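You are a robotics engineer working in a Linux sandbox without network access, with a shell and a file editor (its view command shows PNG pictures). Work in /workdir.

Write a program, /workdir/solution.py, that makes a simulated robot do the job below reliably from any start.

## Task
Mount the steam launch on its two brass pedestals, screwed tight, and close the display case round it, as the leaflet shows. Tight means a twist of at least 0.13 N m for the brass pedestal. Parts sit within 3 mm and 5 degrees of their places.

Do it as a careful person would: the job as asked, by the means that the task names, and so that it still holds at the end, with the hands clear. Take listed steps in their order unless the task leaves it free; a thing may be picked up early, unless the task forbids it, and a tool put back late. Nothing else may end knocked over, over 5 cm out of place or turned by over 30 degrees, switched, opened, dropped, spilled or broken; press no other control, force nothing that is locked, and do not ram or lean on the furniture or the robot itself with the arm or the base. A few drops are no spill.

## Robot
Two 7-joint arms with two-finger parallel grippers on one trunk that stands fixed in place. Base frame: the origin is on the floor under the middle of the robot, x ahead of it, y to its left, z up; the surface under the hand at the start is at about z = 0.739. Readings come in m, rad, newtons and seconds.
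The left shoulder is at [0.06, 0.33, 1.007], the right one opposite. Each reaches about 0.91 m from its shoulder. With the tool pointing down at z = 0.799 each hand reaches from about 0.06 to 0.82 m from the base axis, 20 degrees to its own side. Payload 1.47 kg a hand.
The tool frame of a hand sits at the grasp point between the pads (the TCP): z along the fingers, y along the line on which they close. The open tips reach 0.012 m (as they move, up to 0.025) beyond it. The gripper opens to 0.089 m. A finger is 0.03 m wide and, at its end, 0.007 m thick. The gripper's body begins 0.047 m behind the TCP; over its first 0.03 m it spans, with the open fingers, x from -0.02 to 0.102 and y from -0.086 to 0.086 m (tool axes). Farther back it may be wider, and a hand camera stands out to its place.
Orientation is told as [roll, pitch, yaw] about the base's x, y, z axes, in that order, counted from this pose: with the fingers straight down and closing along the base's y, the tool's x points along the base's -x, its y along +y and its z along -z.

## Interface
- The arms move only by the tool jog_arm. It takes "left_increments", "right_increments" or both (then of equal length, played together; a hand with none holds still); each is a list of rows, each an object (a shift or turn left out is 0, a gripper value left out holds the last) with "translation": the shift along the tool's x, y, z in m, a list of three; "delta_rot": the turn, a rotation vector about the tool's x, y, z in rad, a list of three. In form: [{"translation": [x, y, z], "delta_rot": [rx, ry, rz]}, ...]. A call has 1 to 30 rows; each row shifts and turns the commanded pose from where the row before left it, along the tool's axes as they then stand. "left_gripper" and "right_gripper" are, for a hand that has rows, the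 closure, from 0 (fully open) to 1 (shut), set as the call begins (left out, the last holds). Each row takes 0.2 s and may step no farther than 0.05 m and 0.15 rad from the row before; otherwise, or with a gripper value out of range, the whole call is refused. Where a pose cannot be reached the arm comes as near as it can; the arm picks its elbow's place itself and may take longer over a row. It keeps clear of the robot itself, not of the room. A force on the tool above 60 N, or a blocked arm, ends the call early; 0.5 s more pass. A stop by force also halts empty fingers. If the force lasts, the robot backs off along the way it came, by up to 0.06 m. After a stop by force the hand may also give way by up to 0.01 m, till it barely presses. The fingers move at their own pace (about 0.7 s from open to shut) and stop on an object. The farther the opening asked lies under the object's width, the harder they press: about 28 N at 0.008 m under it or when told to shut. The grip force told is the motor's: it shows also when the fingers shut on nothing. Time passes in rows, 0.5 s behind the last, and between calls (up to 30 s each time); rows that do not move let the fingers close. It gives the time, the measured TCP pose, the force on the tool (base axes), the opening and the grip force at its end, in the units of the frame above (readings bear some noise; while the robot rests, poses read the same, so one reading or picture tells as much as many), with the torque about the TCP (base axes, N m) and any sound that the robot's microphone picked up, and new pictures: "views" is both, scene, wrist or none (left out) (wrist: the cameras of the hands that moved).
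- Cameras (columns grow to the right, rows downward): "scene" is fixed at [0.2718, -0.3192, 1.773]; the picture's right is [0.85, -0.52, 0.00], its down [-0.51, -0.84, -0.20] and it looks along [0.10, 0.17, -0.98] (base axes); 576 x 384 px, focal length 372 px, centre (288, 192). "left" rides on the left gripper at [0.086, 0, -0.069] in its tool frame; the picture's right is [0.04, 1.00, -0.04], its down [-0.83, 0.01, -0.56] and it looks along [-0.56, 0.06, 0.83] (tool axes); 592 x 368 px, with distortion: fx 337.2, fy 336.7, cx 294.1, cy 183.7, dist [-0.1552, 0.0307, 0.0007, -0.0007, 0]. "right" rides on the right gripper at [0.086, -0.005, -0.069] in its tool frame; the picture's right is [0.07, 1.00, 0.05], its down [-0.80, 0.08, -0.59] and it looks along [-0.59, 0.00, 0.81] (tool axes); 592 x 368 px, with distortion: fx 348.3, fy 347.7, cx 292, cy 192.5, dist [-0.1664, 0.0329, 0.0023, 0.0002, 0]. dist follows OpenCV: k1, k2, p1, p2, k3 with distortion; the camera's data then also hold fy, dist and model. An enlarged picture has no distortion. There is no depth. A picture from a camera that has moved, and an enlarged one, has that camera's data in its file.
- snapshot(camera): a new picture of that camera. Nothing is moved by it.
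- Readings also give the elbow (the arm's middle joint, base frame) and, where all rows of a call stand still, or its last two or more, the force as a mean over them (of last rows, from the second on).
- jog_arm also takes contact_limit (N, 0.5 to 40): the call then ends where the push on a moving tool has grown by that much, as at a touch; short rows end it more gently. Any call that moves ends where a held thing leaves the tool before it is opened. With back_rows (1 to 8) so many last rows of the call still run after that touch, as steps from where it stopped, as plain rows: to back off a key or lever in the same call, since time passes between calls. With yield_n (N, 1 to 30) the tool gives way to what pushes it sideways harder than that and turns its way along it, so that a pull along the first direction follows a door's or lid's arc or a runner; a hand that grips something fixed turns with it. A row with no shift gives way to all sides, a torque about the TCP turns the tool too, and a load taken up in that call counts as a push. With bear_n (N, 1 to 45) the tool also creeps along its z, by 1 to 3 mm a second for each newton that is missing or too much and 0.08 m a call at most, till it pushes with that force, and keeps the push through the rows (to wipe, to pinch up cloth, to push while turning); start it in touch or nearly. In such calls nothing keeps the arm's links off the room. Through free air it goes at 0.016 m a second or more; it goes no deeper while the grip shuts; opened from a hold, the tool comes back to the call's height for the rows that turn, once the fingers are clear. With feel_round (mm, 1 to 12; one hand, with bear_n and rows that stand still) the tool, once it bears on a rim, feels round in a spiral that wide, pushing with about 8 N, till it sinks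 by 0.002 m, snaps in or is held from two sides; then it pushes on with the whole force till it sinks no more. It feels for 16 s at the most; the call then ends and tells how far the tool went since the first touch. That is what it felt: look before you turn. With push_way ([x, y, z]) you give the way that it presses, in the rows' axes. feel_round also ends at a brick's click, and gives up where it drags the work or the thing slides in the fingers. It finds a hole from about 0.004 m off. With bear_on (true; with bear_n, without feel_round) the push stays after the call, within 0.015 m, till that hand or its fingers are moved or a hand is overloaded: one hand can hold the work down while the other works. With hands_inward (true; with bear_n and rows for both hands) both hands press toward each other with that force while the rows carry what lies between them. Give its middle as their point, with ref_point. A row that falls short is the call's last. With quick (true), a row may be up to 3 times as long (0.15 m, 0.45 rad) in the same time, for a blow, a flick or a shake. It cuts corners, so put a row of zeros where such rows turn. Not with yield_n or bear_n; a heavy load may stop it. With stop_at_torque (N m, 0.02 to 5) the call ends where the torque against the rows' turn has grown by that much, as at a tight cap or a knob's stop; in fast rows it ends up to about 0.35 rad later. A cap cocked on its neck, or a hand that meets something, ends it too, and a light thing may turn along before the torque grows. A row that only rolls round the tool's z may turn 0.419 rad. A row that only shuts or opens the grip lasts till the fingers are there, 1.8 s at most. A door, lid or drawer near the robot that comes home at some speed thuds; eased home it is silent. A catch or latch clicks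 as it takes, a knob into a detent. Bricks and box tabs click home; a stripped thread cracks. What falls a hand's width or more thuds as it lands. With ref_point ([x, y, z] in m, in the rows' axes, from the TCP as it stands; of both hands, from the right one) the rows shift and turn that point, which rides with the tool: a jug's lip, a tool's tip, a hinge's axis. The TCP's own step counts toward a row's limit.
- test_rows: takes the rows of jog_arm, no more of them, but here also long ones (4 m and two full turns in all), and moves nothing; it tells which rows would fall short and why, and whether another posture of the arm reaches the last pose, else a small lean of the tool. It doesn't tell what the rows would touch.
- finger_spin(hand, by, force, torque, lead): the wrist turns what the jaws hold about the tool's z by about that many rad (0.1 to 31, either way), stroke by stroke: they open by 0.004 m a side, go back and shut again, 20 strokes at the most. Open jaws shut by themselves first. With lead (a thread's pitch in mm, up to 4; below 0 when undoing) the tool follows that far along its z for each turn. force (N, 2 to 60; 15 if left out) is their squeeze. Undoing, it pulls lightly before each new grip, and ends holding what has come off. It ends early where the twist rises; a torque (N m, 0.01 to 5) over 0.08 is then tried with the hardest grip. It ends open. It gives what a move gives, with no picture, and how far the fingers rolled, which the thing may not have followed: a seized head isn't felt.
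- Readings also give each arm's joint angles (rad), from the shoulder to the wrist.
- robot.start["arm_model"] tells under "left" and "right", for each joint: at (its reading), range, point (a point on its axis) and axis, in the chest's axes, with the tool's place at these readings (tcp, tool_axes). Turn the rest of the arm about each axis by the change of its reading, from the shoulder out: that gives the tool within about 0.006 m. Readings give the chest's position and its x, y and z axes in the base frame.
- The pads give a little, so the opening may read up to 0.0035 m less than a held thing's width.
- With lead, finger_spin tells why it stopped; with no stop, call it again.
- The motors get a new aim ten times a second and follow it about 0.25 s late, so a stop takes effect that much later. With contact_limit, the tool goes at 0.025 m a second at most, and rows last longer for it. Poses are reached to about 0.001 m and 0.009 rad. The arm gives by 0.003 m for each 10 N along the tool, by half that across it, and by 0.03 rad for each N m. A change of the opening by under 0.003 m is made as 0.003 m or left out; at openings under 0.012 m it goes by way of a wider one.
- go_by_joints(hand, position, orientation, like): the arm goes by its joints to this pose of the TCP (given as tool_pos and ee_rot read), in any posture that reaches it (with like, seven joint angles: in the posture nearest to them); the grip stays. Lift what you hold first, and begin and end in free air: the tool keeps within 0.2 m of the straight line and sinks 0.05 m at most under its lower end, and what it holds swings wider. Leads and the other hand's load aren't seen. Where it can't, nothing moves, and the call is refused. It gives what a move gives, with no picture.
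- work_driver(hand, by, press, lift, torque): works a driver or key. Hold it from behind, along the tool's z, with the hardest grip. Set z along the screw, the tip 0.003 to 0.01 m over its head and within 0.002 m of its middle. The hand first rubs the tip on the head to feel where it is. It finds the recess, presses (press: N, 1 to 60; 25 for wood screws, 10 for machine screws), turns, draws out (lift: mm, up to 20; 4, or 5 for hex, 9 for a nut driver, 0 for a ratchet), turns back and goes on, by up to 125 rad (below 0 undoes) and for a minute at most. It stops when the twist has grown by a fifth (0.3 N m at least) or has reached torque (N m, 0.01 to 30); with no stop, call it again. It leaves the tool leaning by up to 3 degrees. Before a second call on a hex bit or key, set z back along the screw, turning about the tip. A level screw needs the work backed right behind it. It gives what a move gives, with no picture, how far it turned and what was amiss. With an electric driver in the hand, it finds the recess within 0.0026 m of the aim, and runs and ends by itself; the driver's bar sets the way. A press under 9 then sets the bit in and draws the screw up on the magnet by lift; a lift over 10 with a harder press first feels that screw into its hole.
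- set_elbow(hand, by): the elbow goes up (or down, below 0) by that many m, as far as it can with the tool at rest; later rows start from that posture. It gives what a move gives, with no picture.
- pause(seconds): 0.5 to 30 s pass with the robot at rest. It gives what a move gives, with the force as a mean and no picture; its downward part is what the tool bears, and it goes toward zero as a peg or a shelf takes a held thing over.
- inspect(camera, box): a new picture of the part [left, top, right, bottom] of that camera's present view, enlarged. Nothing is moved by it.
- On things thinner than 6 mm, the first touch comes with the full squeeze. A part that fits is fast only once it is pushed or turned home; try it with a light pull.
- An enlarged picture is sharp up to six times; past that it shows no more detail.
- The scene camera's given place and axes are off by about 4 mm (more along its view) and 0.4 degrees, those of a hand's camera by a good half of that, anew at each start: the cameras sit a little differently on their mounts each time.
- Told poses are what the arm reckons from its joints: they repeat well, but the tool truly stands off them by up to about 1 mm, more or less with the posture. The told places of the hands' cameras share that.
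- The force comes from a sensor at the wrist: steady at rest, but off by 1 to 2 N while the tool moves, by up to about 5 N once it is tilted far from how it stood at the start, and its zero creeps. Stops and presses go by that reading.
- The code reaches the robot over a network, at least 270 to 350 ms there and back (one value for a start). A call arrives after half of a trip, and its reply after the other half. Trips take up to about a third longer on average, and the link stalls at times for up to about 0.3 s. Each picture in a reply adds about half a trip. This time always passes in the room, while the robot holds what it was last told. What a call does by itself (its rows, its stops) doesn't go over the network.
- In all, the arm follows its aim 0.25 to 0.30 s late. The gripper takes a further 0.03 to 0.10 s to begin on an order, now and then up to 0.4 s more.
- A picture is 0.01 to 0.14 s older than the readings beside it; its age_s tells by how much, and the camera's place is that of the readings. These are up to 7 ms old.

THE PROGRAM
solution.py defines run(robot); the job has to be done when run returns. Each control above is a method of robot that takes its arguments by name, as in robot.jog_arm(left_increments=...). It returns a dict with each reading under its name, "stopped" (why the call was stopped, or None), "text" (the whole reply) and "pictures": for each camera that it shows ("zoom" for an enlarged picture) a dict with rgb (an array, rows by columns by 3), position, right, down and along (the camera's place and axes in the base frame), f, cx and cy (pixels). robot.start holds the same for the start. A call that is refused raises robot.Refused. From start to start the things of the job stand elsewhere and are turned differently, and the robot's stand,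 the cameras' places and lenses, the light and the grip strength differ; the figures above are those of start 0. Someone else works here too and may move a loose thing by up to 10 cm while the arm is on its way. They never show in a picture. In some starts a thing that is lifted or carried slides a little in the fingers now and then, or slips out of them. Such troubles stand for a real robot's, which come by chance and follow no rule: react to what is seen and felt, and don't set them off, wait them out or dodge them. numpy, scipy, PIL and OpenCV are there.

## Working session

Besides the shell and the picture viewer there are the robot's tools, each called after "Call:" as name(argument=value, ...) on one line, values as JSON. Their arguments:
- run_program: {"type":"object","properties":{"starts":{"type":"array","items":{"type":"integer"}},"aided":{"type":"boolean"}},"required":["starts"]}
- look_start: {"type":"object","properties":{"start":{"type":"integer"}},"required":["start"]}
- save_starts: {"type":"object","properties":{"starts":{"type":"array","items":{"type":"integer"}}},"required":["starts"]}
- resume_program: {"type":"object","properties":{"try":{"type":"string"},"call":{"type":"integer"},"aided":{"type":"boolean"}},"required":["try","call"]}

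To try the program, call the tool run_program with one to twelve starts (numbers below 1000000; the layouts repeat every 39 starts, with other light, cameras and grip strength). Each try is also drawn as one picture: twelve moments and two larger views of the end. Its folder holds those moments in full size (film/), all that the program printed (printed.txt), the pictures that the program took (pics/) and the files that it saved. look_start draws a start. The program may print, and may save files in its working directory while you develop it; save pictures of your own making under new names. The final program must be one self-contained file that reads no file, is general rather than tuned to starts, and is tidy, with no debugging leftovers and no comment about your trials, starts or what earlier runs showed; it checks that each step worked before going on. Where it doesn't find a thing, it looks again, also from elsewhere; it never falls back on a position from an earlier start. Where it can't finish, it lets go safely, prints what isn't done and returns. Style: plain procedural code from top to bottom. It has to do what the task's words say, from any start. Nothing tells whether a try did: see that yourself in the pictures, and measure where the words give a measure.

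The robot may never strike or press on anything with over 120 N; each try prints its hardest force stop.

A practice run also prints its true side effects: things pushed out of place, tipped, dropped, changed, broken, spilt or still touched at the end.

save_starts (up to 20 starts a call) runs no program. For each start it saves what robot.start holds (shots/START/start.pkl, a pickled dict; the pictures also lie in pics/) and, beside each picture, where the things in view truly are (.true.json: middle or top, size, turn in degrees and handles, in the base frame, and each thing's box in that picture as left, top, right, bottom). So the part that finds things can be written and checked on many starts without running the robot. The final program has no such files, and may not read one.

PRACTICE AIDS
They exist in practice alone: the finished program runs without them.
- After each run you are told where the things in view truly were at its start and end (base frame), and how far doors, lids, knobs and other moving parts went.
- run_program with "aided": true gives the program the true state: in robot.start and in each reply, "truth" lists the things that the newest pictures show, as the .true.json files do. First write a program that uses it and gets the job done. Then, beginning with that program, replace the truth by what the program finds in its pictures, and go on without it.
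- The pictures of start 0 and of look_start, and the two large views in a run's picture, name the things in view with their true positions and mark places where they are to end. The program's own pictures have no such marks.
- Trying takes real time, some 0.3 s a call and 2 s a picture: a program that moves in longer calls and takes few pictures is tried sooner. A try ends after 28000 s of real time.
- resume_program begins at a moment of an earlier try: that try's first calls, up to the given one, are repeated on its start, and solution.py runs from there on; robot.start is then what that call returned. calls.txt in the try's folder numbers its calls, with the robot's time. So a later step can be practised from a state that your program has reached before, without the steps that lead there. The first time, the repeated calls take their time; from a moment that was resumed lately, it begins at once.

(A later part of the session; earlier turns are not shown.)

```bash
cd /workdir/dev && cat src/60_plan.py src/65_grips.py
```

```text
# ---------------------------------------------------------------- room to move

def other(hand):
    return HANDS[1 - HANDS.index(hand)]


def hand_balls(hand, width):
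    """Balls (x, y, z, radius) that fill the gripper and its camera, in the tool's frame."""
    gap, tip = width / 2 / MM, tip_length(width) / MM
    layers = ((3.5, 3.5, 3.5, 11.5, 5), (11, 4.5, 4.5, 10.5, 4), (20, 6, 6, 9, 3), (30, 8, 8, 7, 2),
              (43, 15, 14, 3, 2), (60, 21, 20, 0, 1))
    balls = [(x, side * (gap + out), tip - back, radius) for back, out, radius, span, count in layers
             for x in np.linspace(-span, span, count) for side in (-1, 1)]
    balls += [(0, side * y, z, radius) for side in (-1, 1)
              for y, z, radius in ((gap / 2 + 33, tip - 85, 20), (10, -67, 21), (28, -67, 21), (22, -92, 33))]
    balls += [(-48, -9, -90, 17), (-48, 9, -90, 17), (-46, 0, -108, 23)]
    balls += [(0, 0, -125, 42), (0, 0, -165, 45), (0, 0, -205, 48), (0, 0, -247, 50)]
    camera = carry(known["mount"][hand], -0.015 * Z) / MM
    return MM * np.array(balls + [(*camera, 26), (*(camera + (35, 0, -130)) / 2, 13)])


def arm_balls(hand, tools, width, elbow, wrist):
    """Centres of the balls that fill hand and arm at each tool pose, and their radii."""
    balls = hand_balls(hand, width)
    centres = np.einsum("nij,kj->nki", tools[:, :3, :3], balls[:, :3]) + tools[:, None, :3, 3]
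    hinge = unit(np.cross(wrist - tools[:, :3, 3], tools[:, :3, 2]))
    crank = elbow + 0.075 * unit(np.cross(wrist - elbow, Z))
    links = [wrist + 0.05 * hinge, wrist - 0.05 * hinge, crank, *np.linspace(wrist, elbow, 5)]
    return np.concatenate([centres, np.stack(links, 1)], 1), np.r_[balls[:, 3], 0.058, 0.058, 0.09, [0.065] * 5]


def distance_to(points, things):
    """About how far each point is from the nearest of the things."""
    nearest = np.full(points.shape[:-1], 1.0)
    for shape, frame in things:
        local = carry(inverse(frame), points) / known["size"]
        for solid in shape:
            corners = solid["rings"].reshape(-1, 3)
            beyond = np.maximum(corners.min(0) - local, local - corners.max(0))
            away = np.linalg.norm(np.maximum(beyond, 0), axis=-1) + np.minimum(beyond.max(-1), 0)
            near = away < 0.02 + 0.15 * np.ptp(corners, axis=0).max()
            if near.any():
                closer = np.min([(local[near] @ p[:, :3].T + p[:, 3]).max(1) for p in solid["pieces"]], 0)
                away[near] = np.maximum(away[near], closer)
            nearest = np.minimum(nearest, away)
    return nearest


def outline_points(name):
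    """Points along the edges of the box round a part, in its frame."""
    corners = corners_of(name)
    axes = [np.linspace(low, high, int((high - low) / 0.03) + 2) for low, high in zip(corners.min(0), corners.max(0))]
    return np.stack(np.meshgrid(*axes), -1).reshape(-1, 3)


def gaps_to_things(hand, tools, width, ignore=(), load=None, parked=True):
    """For each tool pose, the gaps between the arm (and the load's points, in the tool's frame) and each thing.

    The other arm counts as parked, or as where it is now.
    """
    tools = np.reshape(tools, (-1, 4, 4))
    centres, radii = arm_balls(hand, tools, width, *postures(hand, tools)[2:])
    if load is not None:
        centres = np.concatenate([np.einsum("nij,kj->nki", tools[:, :3, :3], load) + tools[:, None, :3, 3], centres], 1)
        radii = np.r_[np.zeros(len(load)), radii]
    things = things_but(*ignore, *known["held"].get(hand, ())[:1]) + surroundings()
    gaps = [(distance_to(centres, [thing]) - radii).min(1) for thing in things]
    for side, girth, count in ((hand, 0.11, -8), (other(hand), 0.14, None)):
        column = centres[:, :count] - shoulder_of(side)
        column[..., 2] = np.maximum(column[..., 2], 0)
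        gaps.append((np.linalg.norm(column, axis=-1) - radii[:count]).min(1) - girth)
    if not parked or other(hand) in known["parked"]:
        joints = (postures(other(hand), known["parked"][other(hand)])[0][0] if parked else joints_of(other(hand)))
        elbow, wrist, tool = arm_at(other(hand), joints)
        theirs, their_radii = arm_balls(other(hand), tool[None], opening(other(hand)), elbow[None], wrist[None])
        between_arms = cdist(centres.reshape(-1, 3), theirs[0, -30:]) - their_radii[-30:]
        gaps.append((between_arms.min(1).reshape(centres.shape[:2]) - radii).min(1) - 0.03)
    return np.transpose(gaps)


def room(*arguments, **options):
    """For each tool pose, the least of those gaps."""
    return gaps_to_things(*arguments, **options).min(1)


def ease(hand, tools):
    """For each tool pose, how well the arm reaches it: under 0 not at all, 1 with all to spare."""
    joints, spare, _, wrist = postures(hand, tools)
    out = np.linalg.norm((wrist - shoulder_of(hand))[:, :2], axis=1)
    return np.min([(spare - 0.004) / 0.04, (out - 0.12) / 0.1, (3.08 - joints[:, 3]) / 0.4,
                   (2.0 - np.abs(joints[:, 0])) / 0.3, (1.9 - np.abs(joints[:, 4])) / 0.4,
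                   (joints[:, 5] - 0.3) / 0.3, (2.7 - joints[:, 5]) / 0.3,
                   (3.02 - np.abs(joints[:, 6])) / 0.2, np.ones(len(spare))], 0)


def load_points(hand):
    if hand not in known["held"]:
        return None
    name, grip = known["held"][hand]
    return carry(grip, outline_points(name))


def within_reach(hand, tools):
    """The tool poses, drawn in level toward the shoulder where the arm would be stretched."""
    tools = np.array(tools).reshape(-1, 4, 4)
    for _ in range(3):
        _, spare, _, wrist = postures(hand, tools)
        inward = unit(shoulder_of(hand) - wrist) * (1, 1, 0)
        tools[:, :3, 3] += inward * (np.maximum(0.006 - spare, 0) / np.maximum(np.sum(inward ** 2, 1), 0.1))[:, None]
    return tools


def swings(hand, start, first, goal):
    """Ways to the goal that turn the tool as the joints would: with the TCP going straight, if it can, and round.

    What can roll is brought away from the table's edge before it is turned.
    """
    last = postures(hand, goal)[0][0]
    count = int(np.abs(last - first).max() / 0.12 + apart(start, goal)[0] / 0.06) + 2
    curved = np.array([start, *(arm_at(hand, joints)[2] for joints in np.linspace(first, last, count)[1:-1]), goal])
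    straight = curved.copy()
    shares = np.linspace(0, 1, count)
    if known["held"].get(hand, [""])[0] in PEDESTALS:
        shares = np.minimum(np.arange(count) / (1 + apart(start, goal)[0] // 0.06), 1)
    straight[:, :3, 3] = start[:3, 3] + np.outer(shares, (goal - start)[:3, 3])
    for swing, height in product((straight, curved), min(start[2, 3], goal[2, 3]) + np.arange(0, 0.33, 0.025)):
        corners = within_reach(hand, [raised(frame, max(0, height - frame[2, 3])) for frame in swing])
        jump = np.abs(np.diff(postures(hand, corners)[0], axis=0)).max()
        if swing is curved or (ease(hand, corners).min() > 0 and jump < 0.3):
            corners = [start, *corners, goal]
            yield [frame for a, b in zip(corners, corners[1:]) if sum(apart(a, b)) > 1e-6
                   for frame in line(a, b, 0.02)] or [goal]


def way_to(hand, goal, width, start=None):
    """Poses that lead to the goal: up, across and down, no higher than needed. None if there is no free way."""
    start, first = (known["aim"][hand], joints_of(hand)) if start is None else (start, postures(hand, start)[0][0])
    load = load_points(hand)
    ends = gaps_to_things(hand, [start, goal], width, load=load, parked=False)
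    least, best = 0.03, None
    for path in swings(hand, start, first, goal):
        places = np.array(path)[:, :3, 3]
        wanted = np.min([gap - 0.003 + 0.1 * np.linalg.norm((places - end[:3, 3])[:, :2], axis=1, keepdims=True)
                         for gap, end in zip(ends, (start, goal))], 0)
        gaps = gaps_to_things(hand, path, width, load=load, parked=False)
        lack = np.max(np.minimum(wanted, 0.03) - gaps)
        if lack < least - 0.001 and np.all(gaps > np.minimum(0, ends.min(0) - 0.003)):
            least, best = lack, thinned(start, path) + [goal]
        if least <= 0:
            break
    return best


def detour(hand, goal, width):
    """A way to the goal by a roomy pose beside the direct way. None if there is none."""
    joints = np.linspace(joints_of(hand), postures(hand, goal)[0][0], 400)
    asides = CHANCE.normal(size=(400, 3)) * 0.08
    stops = shift(asides) @ np.array([arm_at(hand, angles)[2] for angles in joints])
    merit = (np.minimum(room(hand, stops, width, load=load_points(hand), parked=False), 0.06)
             - 0.1 * np.linalg.norm(asides, axis=1) - (ease(hand, stops) < 0.1))
    for stop in stops[np.argsort(-merit)[:48:2]]:
        if (there := way_to(hand, stop, width)) and (onward := way_to(hand, goal, width, stop)):
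            print("   detour", hand, mm(stop[:3, 3]))  # DEV
            return there + onward
    return None


def thinned(start, path):
    """As few poses of the path as make rows of an allowed length."""
    kept = [start]
    for frame, following in zip(path, path[1:]):
        distance, angle = apart(kept[-1], following)
        if distance > 0.042 or angle > 0.14 or angle_between(frame[:3, 3] - kept[-1][:3, 3],
                                                               following[:3, 3] - frame[:3, 3]) > 0.6:
            kept.append(frame)
    return kept[1:] + path[-1:]


def raise_elbow(hand, slack):
    """Bring the arm back to its upright posture if it has drifted and the tool has room to sway."""
    tool, joints, reading = tool_pose(hand), joints_of(hand), known["reading"]
    wanted, _, elbow, _ = (part[0] for part in postures(hand, tool))
    wanted = joints + wrap(wanted - joints)
    sway = np.dot(apart(arm_at(hand, joints)[2], arm_at(hand, (joints + wanted) / 2)[2]), (1, 0.1))
    drifted = np.linalg.norm(elbow - reading[hand + "_elbow"]) > slack or abs(joints[2]) > 0.6
    if drifted and room(hand, tool, opening(hand), load=load_points(hand), parked=False) > sway + 0.003:
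        act("go_by_joints", hand=hand, position=reading[hand + "_tool_pos"], orientation=reading[hand + "_ee_rot"],
            like=wanted.tolist())
        known["aim"][hand] = tool_pose(hand)
        print("   elbow", hand, joints.round(2), joints_of(hand).round(2), mm(sway), rel(tool, tool_pose(hand)))  # DEV


def rise_clear(hand, width):
    """Go up till the hand, opened that wide, and its load are clear of everything."""
    heights = np.arange(0, 0.2, 0.01)
    tools = [raised(known["aim"][hand], height) for height in heights]
    if first := np.argmax(room(hand, tools, width, load=load_points(hand), parked=False) > 0.008):
        lift(hand, heights[first])


def travel(hand, goal, width=None):
    """Go to the goal through free air, in stages so short that the elbow can't drift to the wall or the table."""
    if width and width > opening(hand) + 0.003:
        rise_clear(hand, width)
    path = way_to(hand, goal, width or opening(hand)) or detour(hand, goal, width or opening(hand))
    if not path:
        raise Trouble(f"the {hand} hand finds no free way")
    joints, _, elbows, wrists = postures(hand, [known["aim"][hand], *path])
    elbows, wrists = carry(inverse(table_frame()), [elbows, wrists])
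    slack = np.clip(np.minimum(elbows[1:, 1] + WALL * MM - 0.15, wrists[1:, 2] - 0.12), 0.025, 0.2)
    drift = np.cumsum(np.abs(np.diff(joints, axis=0)) @ (0.1, 0, 0, 0, 0.02, 0, 0.03) / slack)
    for stage in np.split(np.arange(len(path)), np.flatnonzero(np.diff(drift // 1)) + 1):
        raise_elbow(hand, slack[stage[0]:].min() / 2)
        if not follow(hand, [path[i] for i in stage], width):
            raise Trouble(f"the {hand} hand was stopped on its way")
    steady(hand, 0.85)


def is_parked(hand):
    return known["parked"].get(hand) is known["aim"][hand]


def park(hand):
    """Put the hand aside, as far out as the room allows; with a load, over where it took that."""
    if hand in known["held"]:
        poses = within_reach(hand, [raised(known["lifted"], height) for height in np.arange(0, 0.2, 0.02)])
        travel(hand, poses[np.argmax(np.minimum(room(hand, poses, opening(hand), load=load_points(hand)), 0.06))])
    elif not is_parked(hand):
        side = 1 if hand == "left" else -1
        options = np.array([(out, yaw) for out in np.arange(-0.3, 0.8, 0.1) for yaw in np.arange(0, 6.2, 0.3)])
        poses = [shift(shoulder_of(hand) + 0.31 * level(side * out) + 0.06 * Z) @ turn(yaw * Z)
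                 @ pose(TOOL_DOWN, (0, 0, 0)) for out, yaw in options]
        merit = (options[:, 0] + 2 * ease(hand, poses) - 0.3 * effort(hand, poses)
                 + 100 * np.minimum(room(hand, poses, FULL_OPENING), 0.05))
        travel(hand, poses[np.argmax(merit)])
        known["parked"][hand] = known["aim"][hand]


def effort(hand, tools):
    """How far the joint that turns most has to go to each tool pose."""
    return np.abs(postures(hand, tools)[0] - joints_of(hand)).max(1)


def viewing_pose(hand, target, way, slant, distance):
    """The tool pose whose camera looks at the target, heading that way and slanting off the vertical."""
    along = np.sin(slant) * level(way) - np.cos(slant) * Z
    right = level(way + np.pi / 2)
    eye = pose(np.transpose([right, np.cross(along, right), along]), target - distance * along)
    return eye @ turn(-0.1 * X) @ inverse(known["mount"][hand])


def share_in_sight(hand, tool, name, points):
    """How many of a part's points no other thing hides from the hand's camera at that tool pose."""
    view = {"told": tool @ known["mount"][hand], "camera": hand}
    return 1 - np.mean(np.any([behind(view, points, *thing) for thing in things_but(name)], 0))


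def best_view(hand, name, points, distance, slant, ways=(), unlike=()):
    """The tool pose and heading of a free view of the points, near one of the ways; None if there is none."""
    points = np.reshape(points, (-1, 3))
    headings = np.arange(0, 6.2, np.pi / 12) + sum(ways[:1])
    options = np.array([(way, max(slant + more, 0.05), distance + farther) for way in headings
                        for more in (0, -0.2, 0.2, 0.4) for farther in (0, 0.05, 0.12, 0.2)])
    poses = np.array([viewing_pose(hand, points.mean(0), *option) for option in options])
    easy = ease(hand, poses)
    usable = np.flatnonzero((easy > 0.1) & (room(hand, poses, FULL_OPENING, parked=False) > 0.025))
    if not len(usable):
        return None
    options, poses = options[usable], poses[usable]
    cost = 0.12 * effort(hand, poses) - 0.3 * easy[usable] + 1.5 * np.abs(options[:, 1] - slant) + 4 * options[:, 2]
    if ways:
        cost += np.abs(wrap(options[:, :1] - ways)).min(1)
    for earlier in unlike:
        cost += 1.5 * np.maximum(0, 1.4 - np.abs(wrap(options[:, 0] - earlier)))
    for i in np.argsort(cost)[:40]:
        cost[i] -= 3 * share_in_sight(hand, poses[i], name, points)
    return next(((poses[i], options[i, 0]) for i in np.argsort(cost)[:40:3] if way_to(hand, poses[i], opening(hand))),
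                None)


def go_to_see(hand, name, *wishes, **more):
    """Bring the hand's camera, or else the other one, to its best view. Gives that hand and the view's heading."""
    for looker in (hand, other(hand)):
        if looker not in known["held"]:
            park(other(looker))
            if view := best_view(looker, name, *wishes, **more):
                travel(looker, view[0], FULL_OPENING)
                return looker, view[1]
    known["lost"].add(name)
    raise Trouble(f"there is no view of the {name}")


# ---------------------------------------------------------------- choosing grips

def tips_at(point, along, across, width):
    """The tool pose with the finger tips at the point, pointing along and closing across."""
    return pose(np.transpose([np.cross(across, along), across, along]), point - tip_length(width) * along)


def both_ways(point, along, across, width, play, cost):
    """A grip, with the camera on either side: the tool in the part's frame before and after the fingers shut."""
    return [{"tool": tool, "shut": tool, "across": across, "width": width, "wedge": 0, "open": width + play,
             "cost": cost} for tool in (tips_at(point, along, side * across, width) for side in (-1, 1))]


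def foot_width():
    return sized(2 * FOOT_RADIUS * np.cos(np.pi / 12))


def foot_grips():
    """On the flats of an upright pedestal's foot, from above."""
    return [grip for flat in np.arange(6) * np.pi / 6
            for grip in both_ways(3 * MM * Z, -Z, level(flat), foot_width(), 0.011, 0)]


def upper_flat(frame):
    return level(np.round(heading(frame[2, :3]) / FLAT) * FLAT)


def side_grips(frame):
    """On the flats of a lying pedestal's foot; it swings square to fingers that come a little askew."""
    up, grips = upper_flat(frame), []
    for lean, skew in product((0.35, 0.17, 0, -0.17), (0, -0.2, 0.2)):
        back = np.cos(lean) * up + np.sin(lean) * Z
        tips = (2.8 * MM - foot_width() / 2 + 0.015 * abs(np.sin(lean))) * up + (0.015 * np.cos(lean) - 0.5 * MM) * Z
        grips += [dict(grip, tool=turn_about(0.005 * Z, skew * up) @ grip["tool"])
                  for grip in both_ways(tips, -back, np.cross(Z, up), foot_width(), 0.011, 3 * abs(skew))]
    return grips


def any_grips(frame):
    """Any way to get hold of a pedestal: on two flats or end to end, with any part of the finger tips."""
    up, grips = frame[2, :3], []
    pinches = [(level(i * FLAT), foot_width(), FOOT_HEIGHT / 2) for i in range(6)]
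    for across, width, height in pinches + [(Z, sized(PEDESTAL_HEIGHT), PEDESTAL_HEIGHT / 2)]:
        if abs(across @ up) < 0.6:
            aside = unit(np.cross(across, up))
            for lean, off, depth in product(np.linspace(-1, 1, 11), (0, -0.01, 0.01), (0.002, 0.005, 0.009)):
                along = np.sin(lean) * aside + np.cos(lean) * np.cross(across, aside)
                grips += both_ways(sized(height) * Z + depth * along + off * np.cross(across, along), along, across,
                                   width, 0.009, abs(lean) / 2 + abs(across @ up) + 30 * abs(off) + 0.002 / depth)
    return grips


def launch_grips(most_roll=60):
    """Across the hull from above, or over the ends of the cabin's roof from any side."""
    grips = []
    for x, pitch in product((-3, -18, 12), (0, -0.25, 0.25, -0.5, 0.5)):
        along = np.sin(pitch) * X - np.cos(pitch) * Z
        grips += both_ways(sized((x, 0, DECK)) + 0.014 * along, along, Y, sized(BEAM), 0.014,
                           abs(x + 3) / 60 + abs(pitch))
    for roll in np.radians(np.arange(-most_roll, most_roll + 1, 10)):
        back, edge = np.sin(roll) * Y + np.cos(roll) * Z, np.cos(roll) * Y - np.sin(roll) * Z
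        slope = np.tan(np.clip(abs(roll), 1e-6, 1.5))
        corner = (sized((-39.8, 0, 48.1)) + 2 * MM * Z
                  + np.sign(roll) * np.clip(3.7 * (1 / slope - slope), -3, 15) * MM * Y)
        grips += both_ways(corner - np.sign(roll) * 0.015 * edge, -back, X, sized(49), 0.008, 1 + abs(roll))
    return grips


def keel_grips():
    """On the keel and the cabin's roof of a launch that lies on its side."""
    grips = []
    for side, lean in product((-1, 1), (0, -0.3, 0.3)):
        along = np.sin(lean) * X + side * np.cos(lean) * Y
        grips += both_ways(sized((-22, 0, (KEEL + ROOF) / 2)) + 0.008 * along, along, Z, sized(ROOF - KEEL), 0.01,
                           2.5 + abs(lean))
    return grips


def edge_grips(point, outward, lean, depth, cost):
    """On a pane's edge, leaning in the pane's plane."""
    along = np.sin(lean) * np.cross(Y, outward) - np.cos(lean) * outward
    return both_ways(point + depth * (1 - 0.35 * abs(lean)) * along, along, Y, sized(PANE_THICKNESS), 0.013,
                     cost + 12 * abs(point[0]) + abs(lean))


def pane_grips(name):
    """On the top edge of a standing pane. A fallen one is taken by any edge, with a finger scooping under it."""
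    half, height = sized((PANE_LENGTH[kind_of(name)] / 2, PANE_HEIGHT))
    edges = [(height * Z + share * half * X, Z) for share in (0, -0.3, 0.3, -0.6, 0.6)]
    if known["at"][name][2, 2] > 0.99:
        return [grip for edge, lean, depth in product(edges, np.linspace(-0.8, 0.8, 9), (0.028, 0.019, 0.012))
                for grip in edge_grips(*edge, lean, depth, 0.112 / depth - 4)]
    edges += [(height * Z + side * (half - 0.01) * X, Z) for side in (-1, 1)]
    edges += [(share * height * Z + side * half * X, side * X) for side in (-1, 1) for share in (0.6, 0.85)]
    grips = []
    for (point, outward), flip, lean, depth, scoop in product(edges, (np.eye(4), flipped(np.eye(4))),
                                                              np.linspace(-0.8, 0.8, 5), (0.025, 0.015, 0.009),
                                                              (0, 0.25, 0.5, 0.7, 0.9)):
        upper = np.copysign(1, (known["at"][name] @ flip)[2, 1]) * Y
        wedge = round((depth * np.cos(lean) + 0.012 * abs(lean)) * np.tan(scoop) / 0.004) * 0.004
        tilt = flip @ turn_about(point, scoop * np.cross(outward, upper)) @ shift((wedge / 2 + 0.007 * scoop) * upper)
        grips += [dict(grip, tool=tilt @ grip["tool"], wedge=wedge + 0.004 * scoop, open=grip["open"] + wedge)
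                  for grip in edge_grips(point, outward, lean, depth, 2.5 * scoop + 0.025 / depth - 1)]
    return grips


def knob_grips():
    grips = []
    for yaw in np.arange(12) * np.pi / 12:
        for lean in (0, -0.25, 0.25, -0.5, 0.5):
            along = np.sin(lean) * level(yaw) - np.cos(lean) * Z
            grips += both_ways(sized(26.2) * Z + (0.009 - 0.005 * abs(lean)) * along, along, level(yaw + np.pi / 2),
                               sized(2 * KNOB_RADIUS), 0.014, 1.5 * abs(lean) + 0.3 * abs(np.cos(yaw)))
    return grips


def way_out(frame, grip):
    """The direction from which the fingers come to a part: from above, as far as the gripped faces allow."""
    across = frame[:3, :3] @ grip["across"]
    way = Z - abs(across[2]) * (frame @ grip["tool"])[:3, 2]
    return unit(way - way @ across * across)


def merit_of(hand, tools, width, ignore=(), rise=0.04, ups=Z):
    """How good it is to come down from the rise to each tool pose: 0 at best, under -50 if it can't be done."""
    tools = np.reshape(tools, (-1, 4, 4))
    easy = np.minimum(ease(hand, tools), ease(hand, raised(tools, rise, ups)))
    merit = np.full(len(tools), -100.0)
    free, ups = easy > 0, np.broadcast_to(ups, (len(tools), 3))
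    for height in np.unique(np.minimum((0, 0.015, 0.04, 0.07), rise)):
        free[free] = room(hand, raised(tools, height, ups)[free], width, ignore) > 0.5 * MM
    gaps = room(hand, raised(tools, 0.008, ups)[free], width, ignore)
    merit[free] = 100 * np.minimum(gaps - 0.01, 0) - 2 * (1 - easy[free]) ** 3
    for failed in known["failed"]:
        merit -= 1.5 * np.exp(-np.sum(((tools - failed) * (1, 1, 2, 30)) ** 2, (1, 2)))
    return merit


def plan_carry(name, grips, goals, rise=0.04, costs=0):
    """The best hand and grip, and their merit, for taking the part to one of the goals; None if there is no way."""
    frame, plans = known["at"][name], []
    tools, shut, widths, prices = (np.array([grip[key] for grip in grips]) for key in ("tool", "shut", "open", "cost"))
    tools, ups = frame @ tools, np.array([way_out(frame, grip) for grip in grips])
    for hand, width in product(HANDS, np.unique(widths)):
        chosen = np.flatnonzero(widths == width)
        chosen = chosen[room(hand, tools[chosen], width) > -0.002]
        merit = merit_of(hand, tools[chosen], width, [name], ups=ups[chosen]) - prices[chosen]
        chosen, merit = chosen[merit > -50], merit[merit > -50]
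        if len(chosen) and len(goals):
            placing = merit_of(hand, np.array(goals)[:, None] @ shut[chosen], width, [name], rise)
            merit += np.max(placing.reshape(len(goals), -1) - np.reshape(costs, (-1, 1)), 0)
        if np.any(merit > -50):
            plans.append((hand, grips[chosen[merit.argmax()]], merit.max()))
    print("   plan", name, [(p[0], round(float(p[2]), 2), round(float(p[1]["cost"]), 2)) for p in sorted(plans, key=lambda plan: -plan[2])[:3]])  # DEV
    return max(plans, key=lambda plan: plan[2], default=None)


def plan_launch(name):
    return plan_carry(name, launch_grips(), [launch_goal()], 0.1)


def plan_pane(name, sides, costs=0):
    return plan_carry(name, pane_grips(name), slot_frames(name, sides), sized(POST_TOP - FLOOR) + 0.015, costs)


def plan_lid(name):
    return plan_carry(name, knob_grips(), lid_goals(), 0.035)
```

```bash
cd /workdir/dev && cat src/80_handle.py src/82_pedestal.py
```

```text
# ---------------------------------------------------------------- taking and placing

def holder(name):
    return next((hand for hand, held in known["held"].items() if held[0] == name), None)


def tool_for(hand, frame):
    """The tool pose that brings the held part to the frame."""
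    return frame @ inverse(known["held"][hand][1])


def bottom_of(name, frame):
    return carry(frame, corners_of(name))[:, 2].min()


def take(hand, name, grip):
    """Come down on the part and grip it."""
    park(other(hand))
    frame = known["at"][name]
    tool, up = frame @ grip["tool"], way_out(frame, grip)
    depths = (carry(frame, corners_of(name)) - carry(tool, tip_length(grip["open"]) * Z)) @ up
    rise = depths.max() + np.abs(up @ tool[:3, :2]) @ (0.015, grip["open"] / 2) + 0.012
    travel(hand, raised(tool, rise, up), grip["open"])
    freedom = np.r_[0.002 * np.abs(grip["across"]) + (0.02 if name in RACK else 0.2) * MM, 1e-4, 1e-4, 1e-4]
    in_sight = share_in_sight(hand, tool_pose(hand), name, carry(frame, outline_points(name))) > 0.4
    if in_sight and not glance(hand, name, freedom, least=0.4):
        known["failed"].append(tool)
        known["lost"].add(name)
        raise Trouble(f"the {name} has moved")
    tool = known["at"][name] @ grip["tool"]
    glide(hand, raised(tool, rise - 0.006, up))
    if lower(hand, rise - 0.006, 4, up=up) or over(tool_pose(hand), tool, up) < 0.003:
        set_fingers(hand, 0)
    print("   grip", name, hand, mm(opening(hand)), mm(grip["width"]), mm(grip["wedge"]), rel(tool, tool_pose(hand)), force(hand))  # DEV
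    if abs(opening(hand) - grip["width"] - grip["wedge"] / 2) > 0.0015 + 0.1 * grip["width"] + grip["wedge"] / 2:
        known["failed"].append(tool)
        set_fingers(hand, grip["open"])
        move(hand, raised(tool, rise, up), 0.012)
        raise Trouble(f"the fingers did not get hold of the {name}")
    pinch = inverse(tool_pose(hand)) @ tool @ shift(0.015 * Z)
    square = shift(-pinch[1, 3] * Y) @ turn_about(pinch[:3, 3], np.cross(pinch[:3, 1], Y))
    known["held"][hand] = name, square @ pinch @ inverse(grip["shut"] @ shift(0.015 * Z))
    known["width"], known["taken"][name] = grip["width"], known["at"][name]
    known["mounted"].pop(name, None)


def way_inward(hand, height):
    """Poses that raise the held part that high and bring it away from the table's edge; none if there is no room."""
    name, grip = known["held"][hand]
    start, table = known["aim"][hand], table_frame()
    points = np.r_[place(start @ grip, SKINS[kind_of(name)][0]), carry(start @ grip, corners_of(name))]
    wanted = min(-0.06 - carry(inverse(table), middle_of(name))[0], 0.09)
    for reach, aside, first in product(np.arange(wanted, 0.01, -0.015), (0, -0.7, 0.7), (0.25, 0.6, 1)):
        steps = np.linspace(first * height * Z, table[:3, :3] @ (reach, aside * reach, height), 14)
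        tools = shift(steps) @ start
        gaps = distance_to(points + steps[:, None], things_but(name)).min(1)
        if np.all(np.minimum(gaps, room(hand, tools, opening(hand))) > np.linspace(0.005, 0.014, 14)):
            print("   inward", name, mm(wanted), mm(reach), aside, first)  # DEV
            return line(start, tools[0], 0.012) + line(tools[0], tools[-1], 0.016)
    return []


def lift_off(hand, height=0.03):
    """Raise the part that was just gripped, first drawing it out from under anything that overhangs it."""
    name, grip = known["held"][hand]
    start, frame = known["aim"][hand], known["taken"][name]
    points = place(frame, SKINS[kind_of(name)][0][:250])

    def snag(draw):
        steps = np.r_[np.linspace(0 * draw, draw, 4), draw + np.outer(np.arange(0.01, 0.11, 0.01), Z)]
        gaps = np.minimum(distance_to(points + steps[:, None], things_but(name, "board")).min(1),
                          room(hand, shift(steps) @ start, opening(hand)))
        return np.sum(np.maximum(min(gaps[0], 0) - 0.003 - gaps, 0)) + 0.02 * np.linalg.norm(draw)

    if snag(0 * Z):
        draw = min((reach * (level(way) + 0.15 * Z) for reach in (0, 0.015, 0.035, 0.07)
                    for way in np.arange(0, 6.2, 0.4)), key=snag)
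        print("   draw", mm(draw), snag(0 * Z), snag(draw))  # DEV
        move(hand, shift(draw) @ start, 0.005, contact_limit=12)
    height += max(0, bottom_of(name, frame) - bottom_of(name, start @ grip))
    if path := name not in RACK and way_inward(hand, height):
        follow(hand, path)
    else:
        lift(hand, height, 0.008 if name in RACK else 0.012)
    known["lifted"] = known["aim"][hand]


def fetch(name, make_plan, rearrange):
    """Find the part and grip it as planned, rearranging it for as long as there is no plan. Gives the hand."""
    for _ in range(4):
        if name not in known["mounted"]:
            find(name, (make_plan(name) or [None])[0])
        if plan := make_plan(name):
            take(plan[0], name, plan[1])
            return plan[0]
        if not rearrange(name):
            break
    raise Trouble(f"there is no way to carry the {name}")


def bring(hand, tool):
    park(other(hand))
    travel(hand, within_reach(hand, tool)[0])


def note_hold(hand, frame, support):
    name = known["held"][hand][0]
    print("   in hand", name, round(support, 2), rel(known["at"][name], frame), err(name, frame))  # DEV
    if support < 0.55:
        raise Trouble(f"the {name} does not sit in the fingers as it should")
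    known["at"][name], known["held"][hand] = frame, (name, inverse(tool_pose(hand)) @ frame)


def look_in_hand(hand):
    """Measure how the held part sits in the fingers: it may have slid down or swung between them."""
    name = known["held"][hand][0]
    before, tool = known["at"][name], tool_pose(hand)
    view = close_up(hand, carry(raised(before, -0.003), outline_points(name)), 0.012)
    stride = 0.002 if name in PEDESTALS else 0.004
    swings = np.arange(0, 0.4, 2 * stride / np.ptp(corners_of(name), axis=0).max())
    frame, support = before, 0
    for swing, drop in product(np.outer(swings, (1, -1)).ravel()[1:], stride * np.arange(7)):
        guess = turn_about(carry(tool, 0.015 * Z), swing * tool[:3, 1]) @ raised(before, -drop)
        fitted = fit(name, guess, [view], 0.45 * stride, LOOSE)
        if fitted[1] > support + 0.02:
            frame, support = fitted
        if support > (0.7 if swing else 0.92):
            break
    note_hold(hand, frame, support)


def look_at_pane(hand, view):
    """Measure how the held pane has slid and swung between the fingers."""
    def clearness(frames):
        return edge_scores(pane_outlines(name, frames), [view], [edge_map(view)], 14).mean(-1)

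    def judged(guess):
        frame, support = fit(name, guess, [view], 0.0018, (0.01, 1e-5, 0.01, 1e-5, 0.2, 1e-5))
        return frame, (support + clearness(frame)) / 2

    name, grip = known["held"][hand]
    before, tips = known["at"][name], carry(inverse(grip), tip_length(0) * Z)
    best = judged(before)
    if best[1] < 0.85:
        slides = 0.002 * np.mgrid[-10:11, 0:1, -17:18].reshape(3, -1).T
        slides = shift(slides[distance_to(tips - slides, [(shape_of(name), np.eye(4))]) < 0.008])
        frames = np.array([before @ turn_about(tips, swing * Y) @ slides for swing in np.linspace(-0.6, 0.6, 71)])
        order = np.argsort([-clearness(some) for some in frames], axis=None)
        best = max(best, *map(judged, frames.reshape(-1, 4, 4)[order[:4]]), key=lambda found: found[1])
    note_hold(hand, *best)


def come_to_watch(hand):
    """A hand's own camera sees its pane only edge on, so the other hand comes to look at its face, if it can."""
    name = known["held"][hand][0]
    frame = known["at"][name]
    points = np.concatenate([carry(raised(frame, height), outline_points(name)) for height in (0, -0.04)])
    stand = best_view(other(hand), name, points, 0.28, 0.9, ways=[heading(side * frame[:3, 1]) for side in (-1, 1)])
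    print("   watch", stand and (round(stand[1], 2), stand[0][:3, 3].round(2)))  # DEV
    if stand:
        travel(other(hand), stand[0], FULL_OPENING)


def watch_pane(hand):
    """Measure, against the posts in the other hand's picture, how the pane sits in the fingers."""
    if not is_parked(other(hand)):
        name = known["held"][hand][0]
        view = close_up(other(hand), carry(raised(known["at"][name], -0.02), outline_points(name)), 0.04)
        base, support = fit("base", known["at"]["base"], [view], 0.002, (0.002,) * 3 + (0.004,) * 3)
        print("   watch base", round(support, 2), rel(known["at"]["base"], base))  # DEV
        if support > 0.55:
            view["told"] = known["at"]["base"] @ inverse(base) @ view["told"]
        look_at_pane(hand, view)


def check_base(hand):
    """Look at the base past the held part; through the lid's glass, few of its edges show."""
    before = known["at"]["base"]
    if not glance(hand, "base", CREEPING, SLIDING, least=0.33 if holder("lid") else 0.5):
        find("base", other(hand))
        park(other(hand))
    if np.any(np.greater(apart(before, known["at"]["base"]), (0.01, 0.07))):
        raise Trouble("the base has moved")


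def let_go(hand, play, rise):
    relieve(hand)
    del known["held"][hand]
    set_fingers(hand, opening(hand) + play)
    glide(hand, raised(known["aim"][hand], rise), 0.02)


def handiest(hand, goals, rise, costs=0):
    """Which of the frames the hand can best bring its part to."""
    tools = tool_for(hand, np.array(goals))
    return np.argmax(merit_of(hand, tools, opening(hand) + 0.012, rise=rise) - costs - 0.03 * effort(hand, tools))


def confirm(hand, name, goal):
    """Look whether a part that was let go sits at its goal in the case. Of a pane, only the upper rim shows well."""
    seat = inverse(known["at"]["base"]) @ goal
    known["at"][name] = goal
    views = look_round(hand, name, carry(goal, outline_points(name)), 0.28, (0.35, 0.65), 0.03)
    base, base_support = fit("base", known["at"]["base"], views, 0.003, SLIDING if name == "lid" else LEVEL)
    part, freedom = (kind_of(name) + " rim", (0.002, 0.002, 0.01, 1e-5, 0.02, 0.1)) if name in RACK else (name, LOOSE)
    known["at"][name], support = fit(part, base @ seat, views, 0.0015, freedom)
    print("confirm", name, round(base_support, 2), round(support, 2), rel(base @ seat, known["at"][name]))  # DEV
    known["lost"] |= {thing for thing, seen in (("base", base_support > 0.35), (name, support > 0.5)) if not seen}
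    if known["lost"] & {"base", name} or not sits_at(name, base @ seat):
        raise Trouble(f"the {name} does not sit in its place")
    base[2, 3] = known["at"]["base"][2, 3]
    known["at"].update({"base": base, name: base @ seat})
    known["mounted"][name] = seat


def height_over(name, goal):
    return over(known["at"][name], goal)


def feel_in(hand, goal, depth, offsets, look=look_in_hand):
    """Lower the held part from just over the depth above its goal till it enters, trying each offset (mm, mm, rad).

    A part that catches at one end swings in the fingers with hardly any force, so it is looked at each time.
    """
    name = known["held"][hand][0]
    look(hand)
    for x, y, yaw in offsets:
        mouth = raised(goal @ nudge((x * MM, y * MM, 0, 0, 0, yaw)), depth)
        glide(hand, raised(tool_for(hand, mouth), 0.005), 0.01)
        print("   over", rel(mouth, known["at"][name]))  # DEV
        lower(hand, 0.015, 4)
        look(hand)
        print("   feel", (x, y, yaw), rel(raised(goal, depth), known["at"][name]), force(hand), known["reading"][hand + "_wrist_torque"])  # DEV
        if height_over(name, mouth) < -min(0.006, 0.55 * depth) and apart(mouth, known["at"][name])[1] < 0.04:
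            return
        glide(hand, raised(known["aim"][hand], mouth[2, 3] + 0.007 - bottom_of(name, known["at"][name])), 0.01)
    raise Trouble(f"the {name} does not go in")




# ---------------------------------------------------------------- the pedestals

def upright(name):
    return known["at"][name][2, 2] > 0.85


def screwing_pose(seat, yaw):
    """The tool pose for a pedestal that stands at the seat, with the camera heading that way."""
    return tips_at(seat + 3.5 * MM * Z, -Z, level(yaw - np.pi / 2), foot_width())


def free_sector(hand, seat):
    """The first heading and the size of the widest clockwise swing that the hand can make round the seat."""
    step = np.pi / 36
    yaws = heading(shoulder_of(hand) - seat) - step * np.arange(1, 72)
    tools = np.array([screwing_pose(seat + 0.001 * Z, yaw) for yaw in yaws])
    posts = distance_to(np.array([carry(tool, hand_balls(hand, 0.036)[:, :3]) for tool in tools]),
                        [(SHAPES["base"][2:6], known["at"]["base"])]) - hand_balls(hand, 0.036)[:, 3]
    free = (ease(hand, tools) > 0.2) & (posts.min(1) > 0.008) & (room(hand, tools, 0.036, ["base", *PEDESTALS]) > 0.01)
    runs = ndimage.label(free)[0]
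    widest = np.flatnonzero(runs == np.argmax(np.bincount(runs, minlength=2)[1:]) + 1)
    return (yaws[widest[0]], step * (len(widest) - 1)) if len(widest) else (0, 0)


def seat_of(name):
    return spot(known["at"]["base"], (PEDESTALS[name] * STUD_X, 0, FLOOR))


def stroke_for(hand, name):
    """The heading at which the strokes begin, and their length: a whole number of the foot's flats."""
    first, size = free_sector(hand, seat_of(name))
    stroke = min(size // FLAT - 1, 6) * FLAT
    return first - (size - stroke - FLAT) / 2 - 0.2 * FLAT, stroke


def plan_screwing(name):
    """The best hand and grip for taking an upright pedestal and screwing it down; None if there is no way."""
    if not upright(name):
        return None
    plans, grips = [], foot_grips()
    tools = known["at"][name] @ np.array([grip["tool"] for grip in grips])
    for hand in HANDS:
        first, stroke = stroke_for(hand, name)
        merit = (merit_of(hand, tools, grips[0]["open"], [name]) - 0.05 * effort(hand, tools) + stroke
                 + ease(hand, raised(screwing_pose(seat_of(name), first - stroke / 2), 0.1))
                 + 10 * on_stud(name) * tools[:, :3, 0] @ level(first))
        if stroke > 0.9 * FLAT and merit.max() > -50:
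            plans.append((merit.max(), hand, grips[merit.argmax()]))
    return max(plans, key=lambda plan: plan[0])[1:] if plans else None


def put_on_stud(hand, name, yaw):
    """Lower the held pedestal till the stud is in its bore."""
    bring(hand, raised(screwing_pose(seat_of(name), yaw), 0.08))
    check_base(hand)
    glide(hand, raised(screwing_pose(seat_of(name), yaw), 0.04))
    check_base(hand)
    look_in_hand(hand)
    frame = known["at"][name]
    goal = pose((turn(np.cross(frame[:3, 2], Z)) @ frame)[:3, :3], seat_of(name))
    for offset in [0 * X] + [1.3 * MM * level(angle) for angle in np.arange(6) * np.pi / 3]:
        glide(hand, shift(offset + 0.015 * Z) @ tool_for(hand, goal), 0.01)
        lower(hand, 0.015, 8, 0.003)
        print("   on stud", rel(goal, known["at"][name]), force(hand))  # DEV
        if height_over(name, goal) < 0.0074:
            return
    raise Trouble(f"the {name} does not go on its stud")


def spin(hand, by, step, sink=0.0, wait=0, **options):
    """Turn clockwise about the upright through the pedestal, after some rows of rest."""
    start, count = known["aim"][hand], int(abs(by) / step) + 1
    shares = np.r_[np.zeros(wait), np.arange(1, count + 1) / count]
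    middle = carry(start, 0.02 * Z)
    return follow(hand, [raised(turn_about(middle, -share * by * Z) @ start, -share * sink) for share in shares],
                  **options)


def tighten(hand, stroke, idle):
    """Turn on in small steps, holding the base down. True once the twist is well over what is asked."""
    set_fingers(hand, 0)
    press(hand, 5, idle[0], 0.004)
    most = gone = 0
    while gone < stroke and (gone < 0.3 or most > 0.06):
        step = 0.08 if most < 0.11 else 0.035
        spin(hand, step, 0.03)
        now, gone = abs(twist(hand) - idle[1]), gone + step
        print("   tight", round(now, 3), force(hand), opening(hand))  # DEV
        if now > 0.21 or (most > 0.16 and now < most - 0.03):
            return True
        most = max(most, now)
    return False


def screw_down(hand, name, stroke, idle, free):
    """Turn the pedestal stroke by stroke, gripping flat after flat, till it is tight. free tells if it is loose."""
    del known["held"][hand]
    known["aim"][hand] = tool = tool_pose(hand)
    ready = turn_about(carry(tool, 0.02 * Z), np.cross(tool[:3, 2], -Z)) @ tool
    centred = screwing_pose(known["at"][name][:3, 3] - 0.5 * MM * Z, heading(tool[:3, 0]))
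    if np.any(np.greater(apart(centred @ shift(0.02 * Z), tool @ shift(0.02 * Z)), (0.0018, 0.03))):
        set_fingers(hand, foot_width() + 0.01)
        move(hand, ready := centred)
    for _ in range(int(32 / stroke) + 6):
        if free:
            free = spin(hand, stroke, 0.15, 0.0008 + PITCH * stroke / 2 / np.pi, 3, width=0, stop_at_torque=0.07)
        elif tighten(hand, stroke, idle):
            return
        else:
            free = abs(twist(hand) - idle[1]) < 0.06
        print("   stroke", free, rel(ready, tool_pose(hand)), force(hand), twist(hand), opening(hand))  # DEV
        if abs(opening(hand) - foot_width()) > 0.002:
            raise Trouble(f"the {name} has come off its stud")
        gone = (heading(ready[:3, 0]) - heading(tool_pose(hand)[:3, 0]) + 0.5) % (2 * np.pi) - 0.5
        back = np.round(gone / FLAT - 0.3) * FLAT
        spin(hand, -back, 0.4, -0.0008, 3, width=foot_width() + 0.01)
        ready, known["aim"][hand] = raised(ready, -PITCH * back / 2 / np.pi), tool_pose(hand)
        move(hand, ready @ turn((gone - back) * Z))
    raise Trouble(f"the {name} does not get tight")


def on_stud(name):
    return upright(name) and np.linalg.norm(known["at"][name][:3, 3] - seat_of(name)) < 0.005


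def mount_pedestal(name):
    if holder(name) and known["held"][holder(name)][1][2, 2] > -0.95:
        put_back(holder(name))
    hand = holder(name) or fetch(name, plan_screwing, stand_up)
    first, stroke = stroke_for(hand, name)
    print("   sector", hand, first, stroke)  # DEV
    idle, fresh = (force(hand)[2], twist(hand)), not on_stud(name)
    if fresh:
        lift_off(hand)
        idle = force(hand)[2], twist(hand)
        put_on_stud(hand, name, first)
    screw_down(hand, name, stroke, idle, fresh)
    known["at"][name] = pose(tool_pose(hand)[:3, :3] @ TOOL_DOWN, seat_of(name))
    known["aim"][hand] = tool_pose(hand)
    set_fingers(hand, foot_width() + 0.012)
    lift(hand, 0.04)
    seen = glance(hand, "base", CREEPING, SLIDING) and glance(hand, name, (5e-4, 5e-4, 0.01, 1e-4, 1e-4, 0.2))
    lift(hand, 0.08, 0.03)
    if not seen or not on_stud(name):
        raise Trouble(f"the {name} does not sit on its stud")
    known["mounted"][name] = shift(sized((PEDESTALS[name] * STUD_X, 0, FLOOR)))
```

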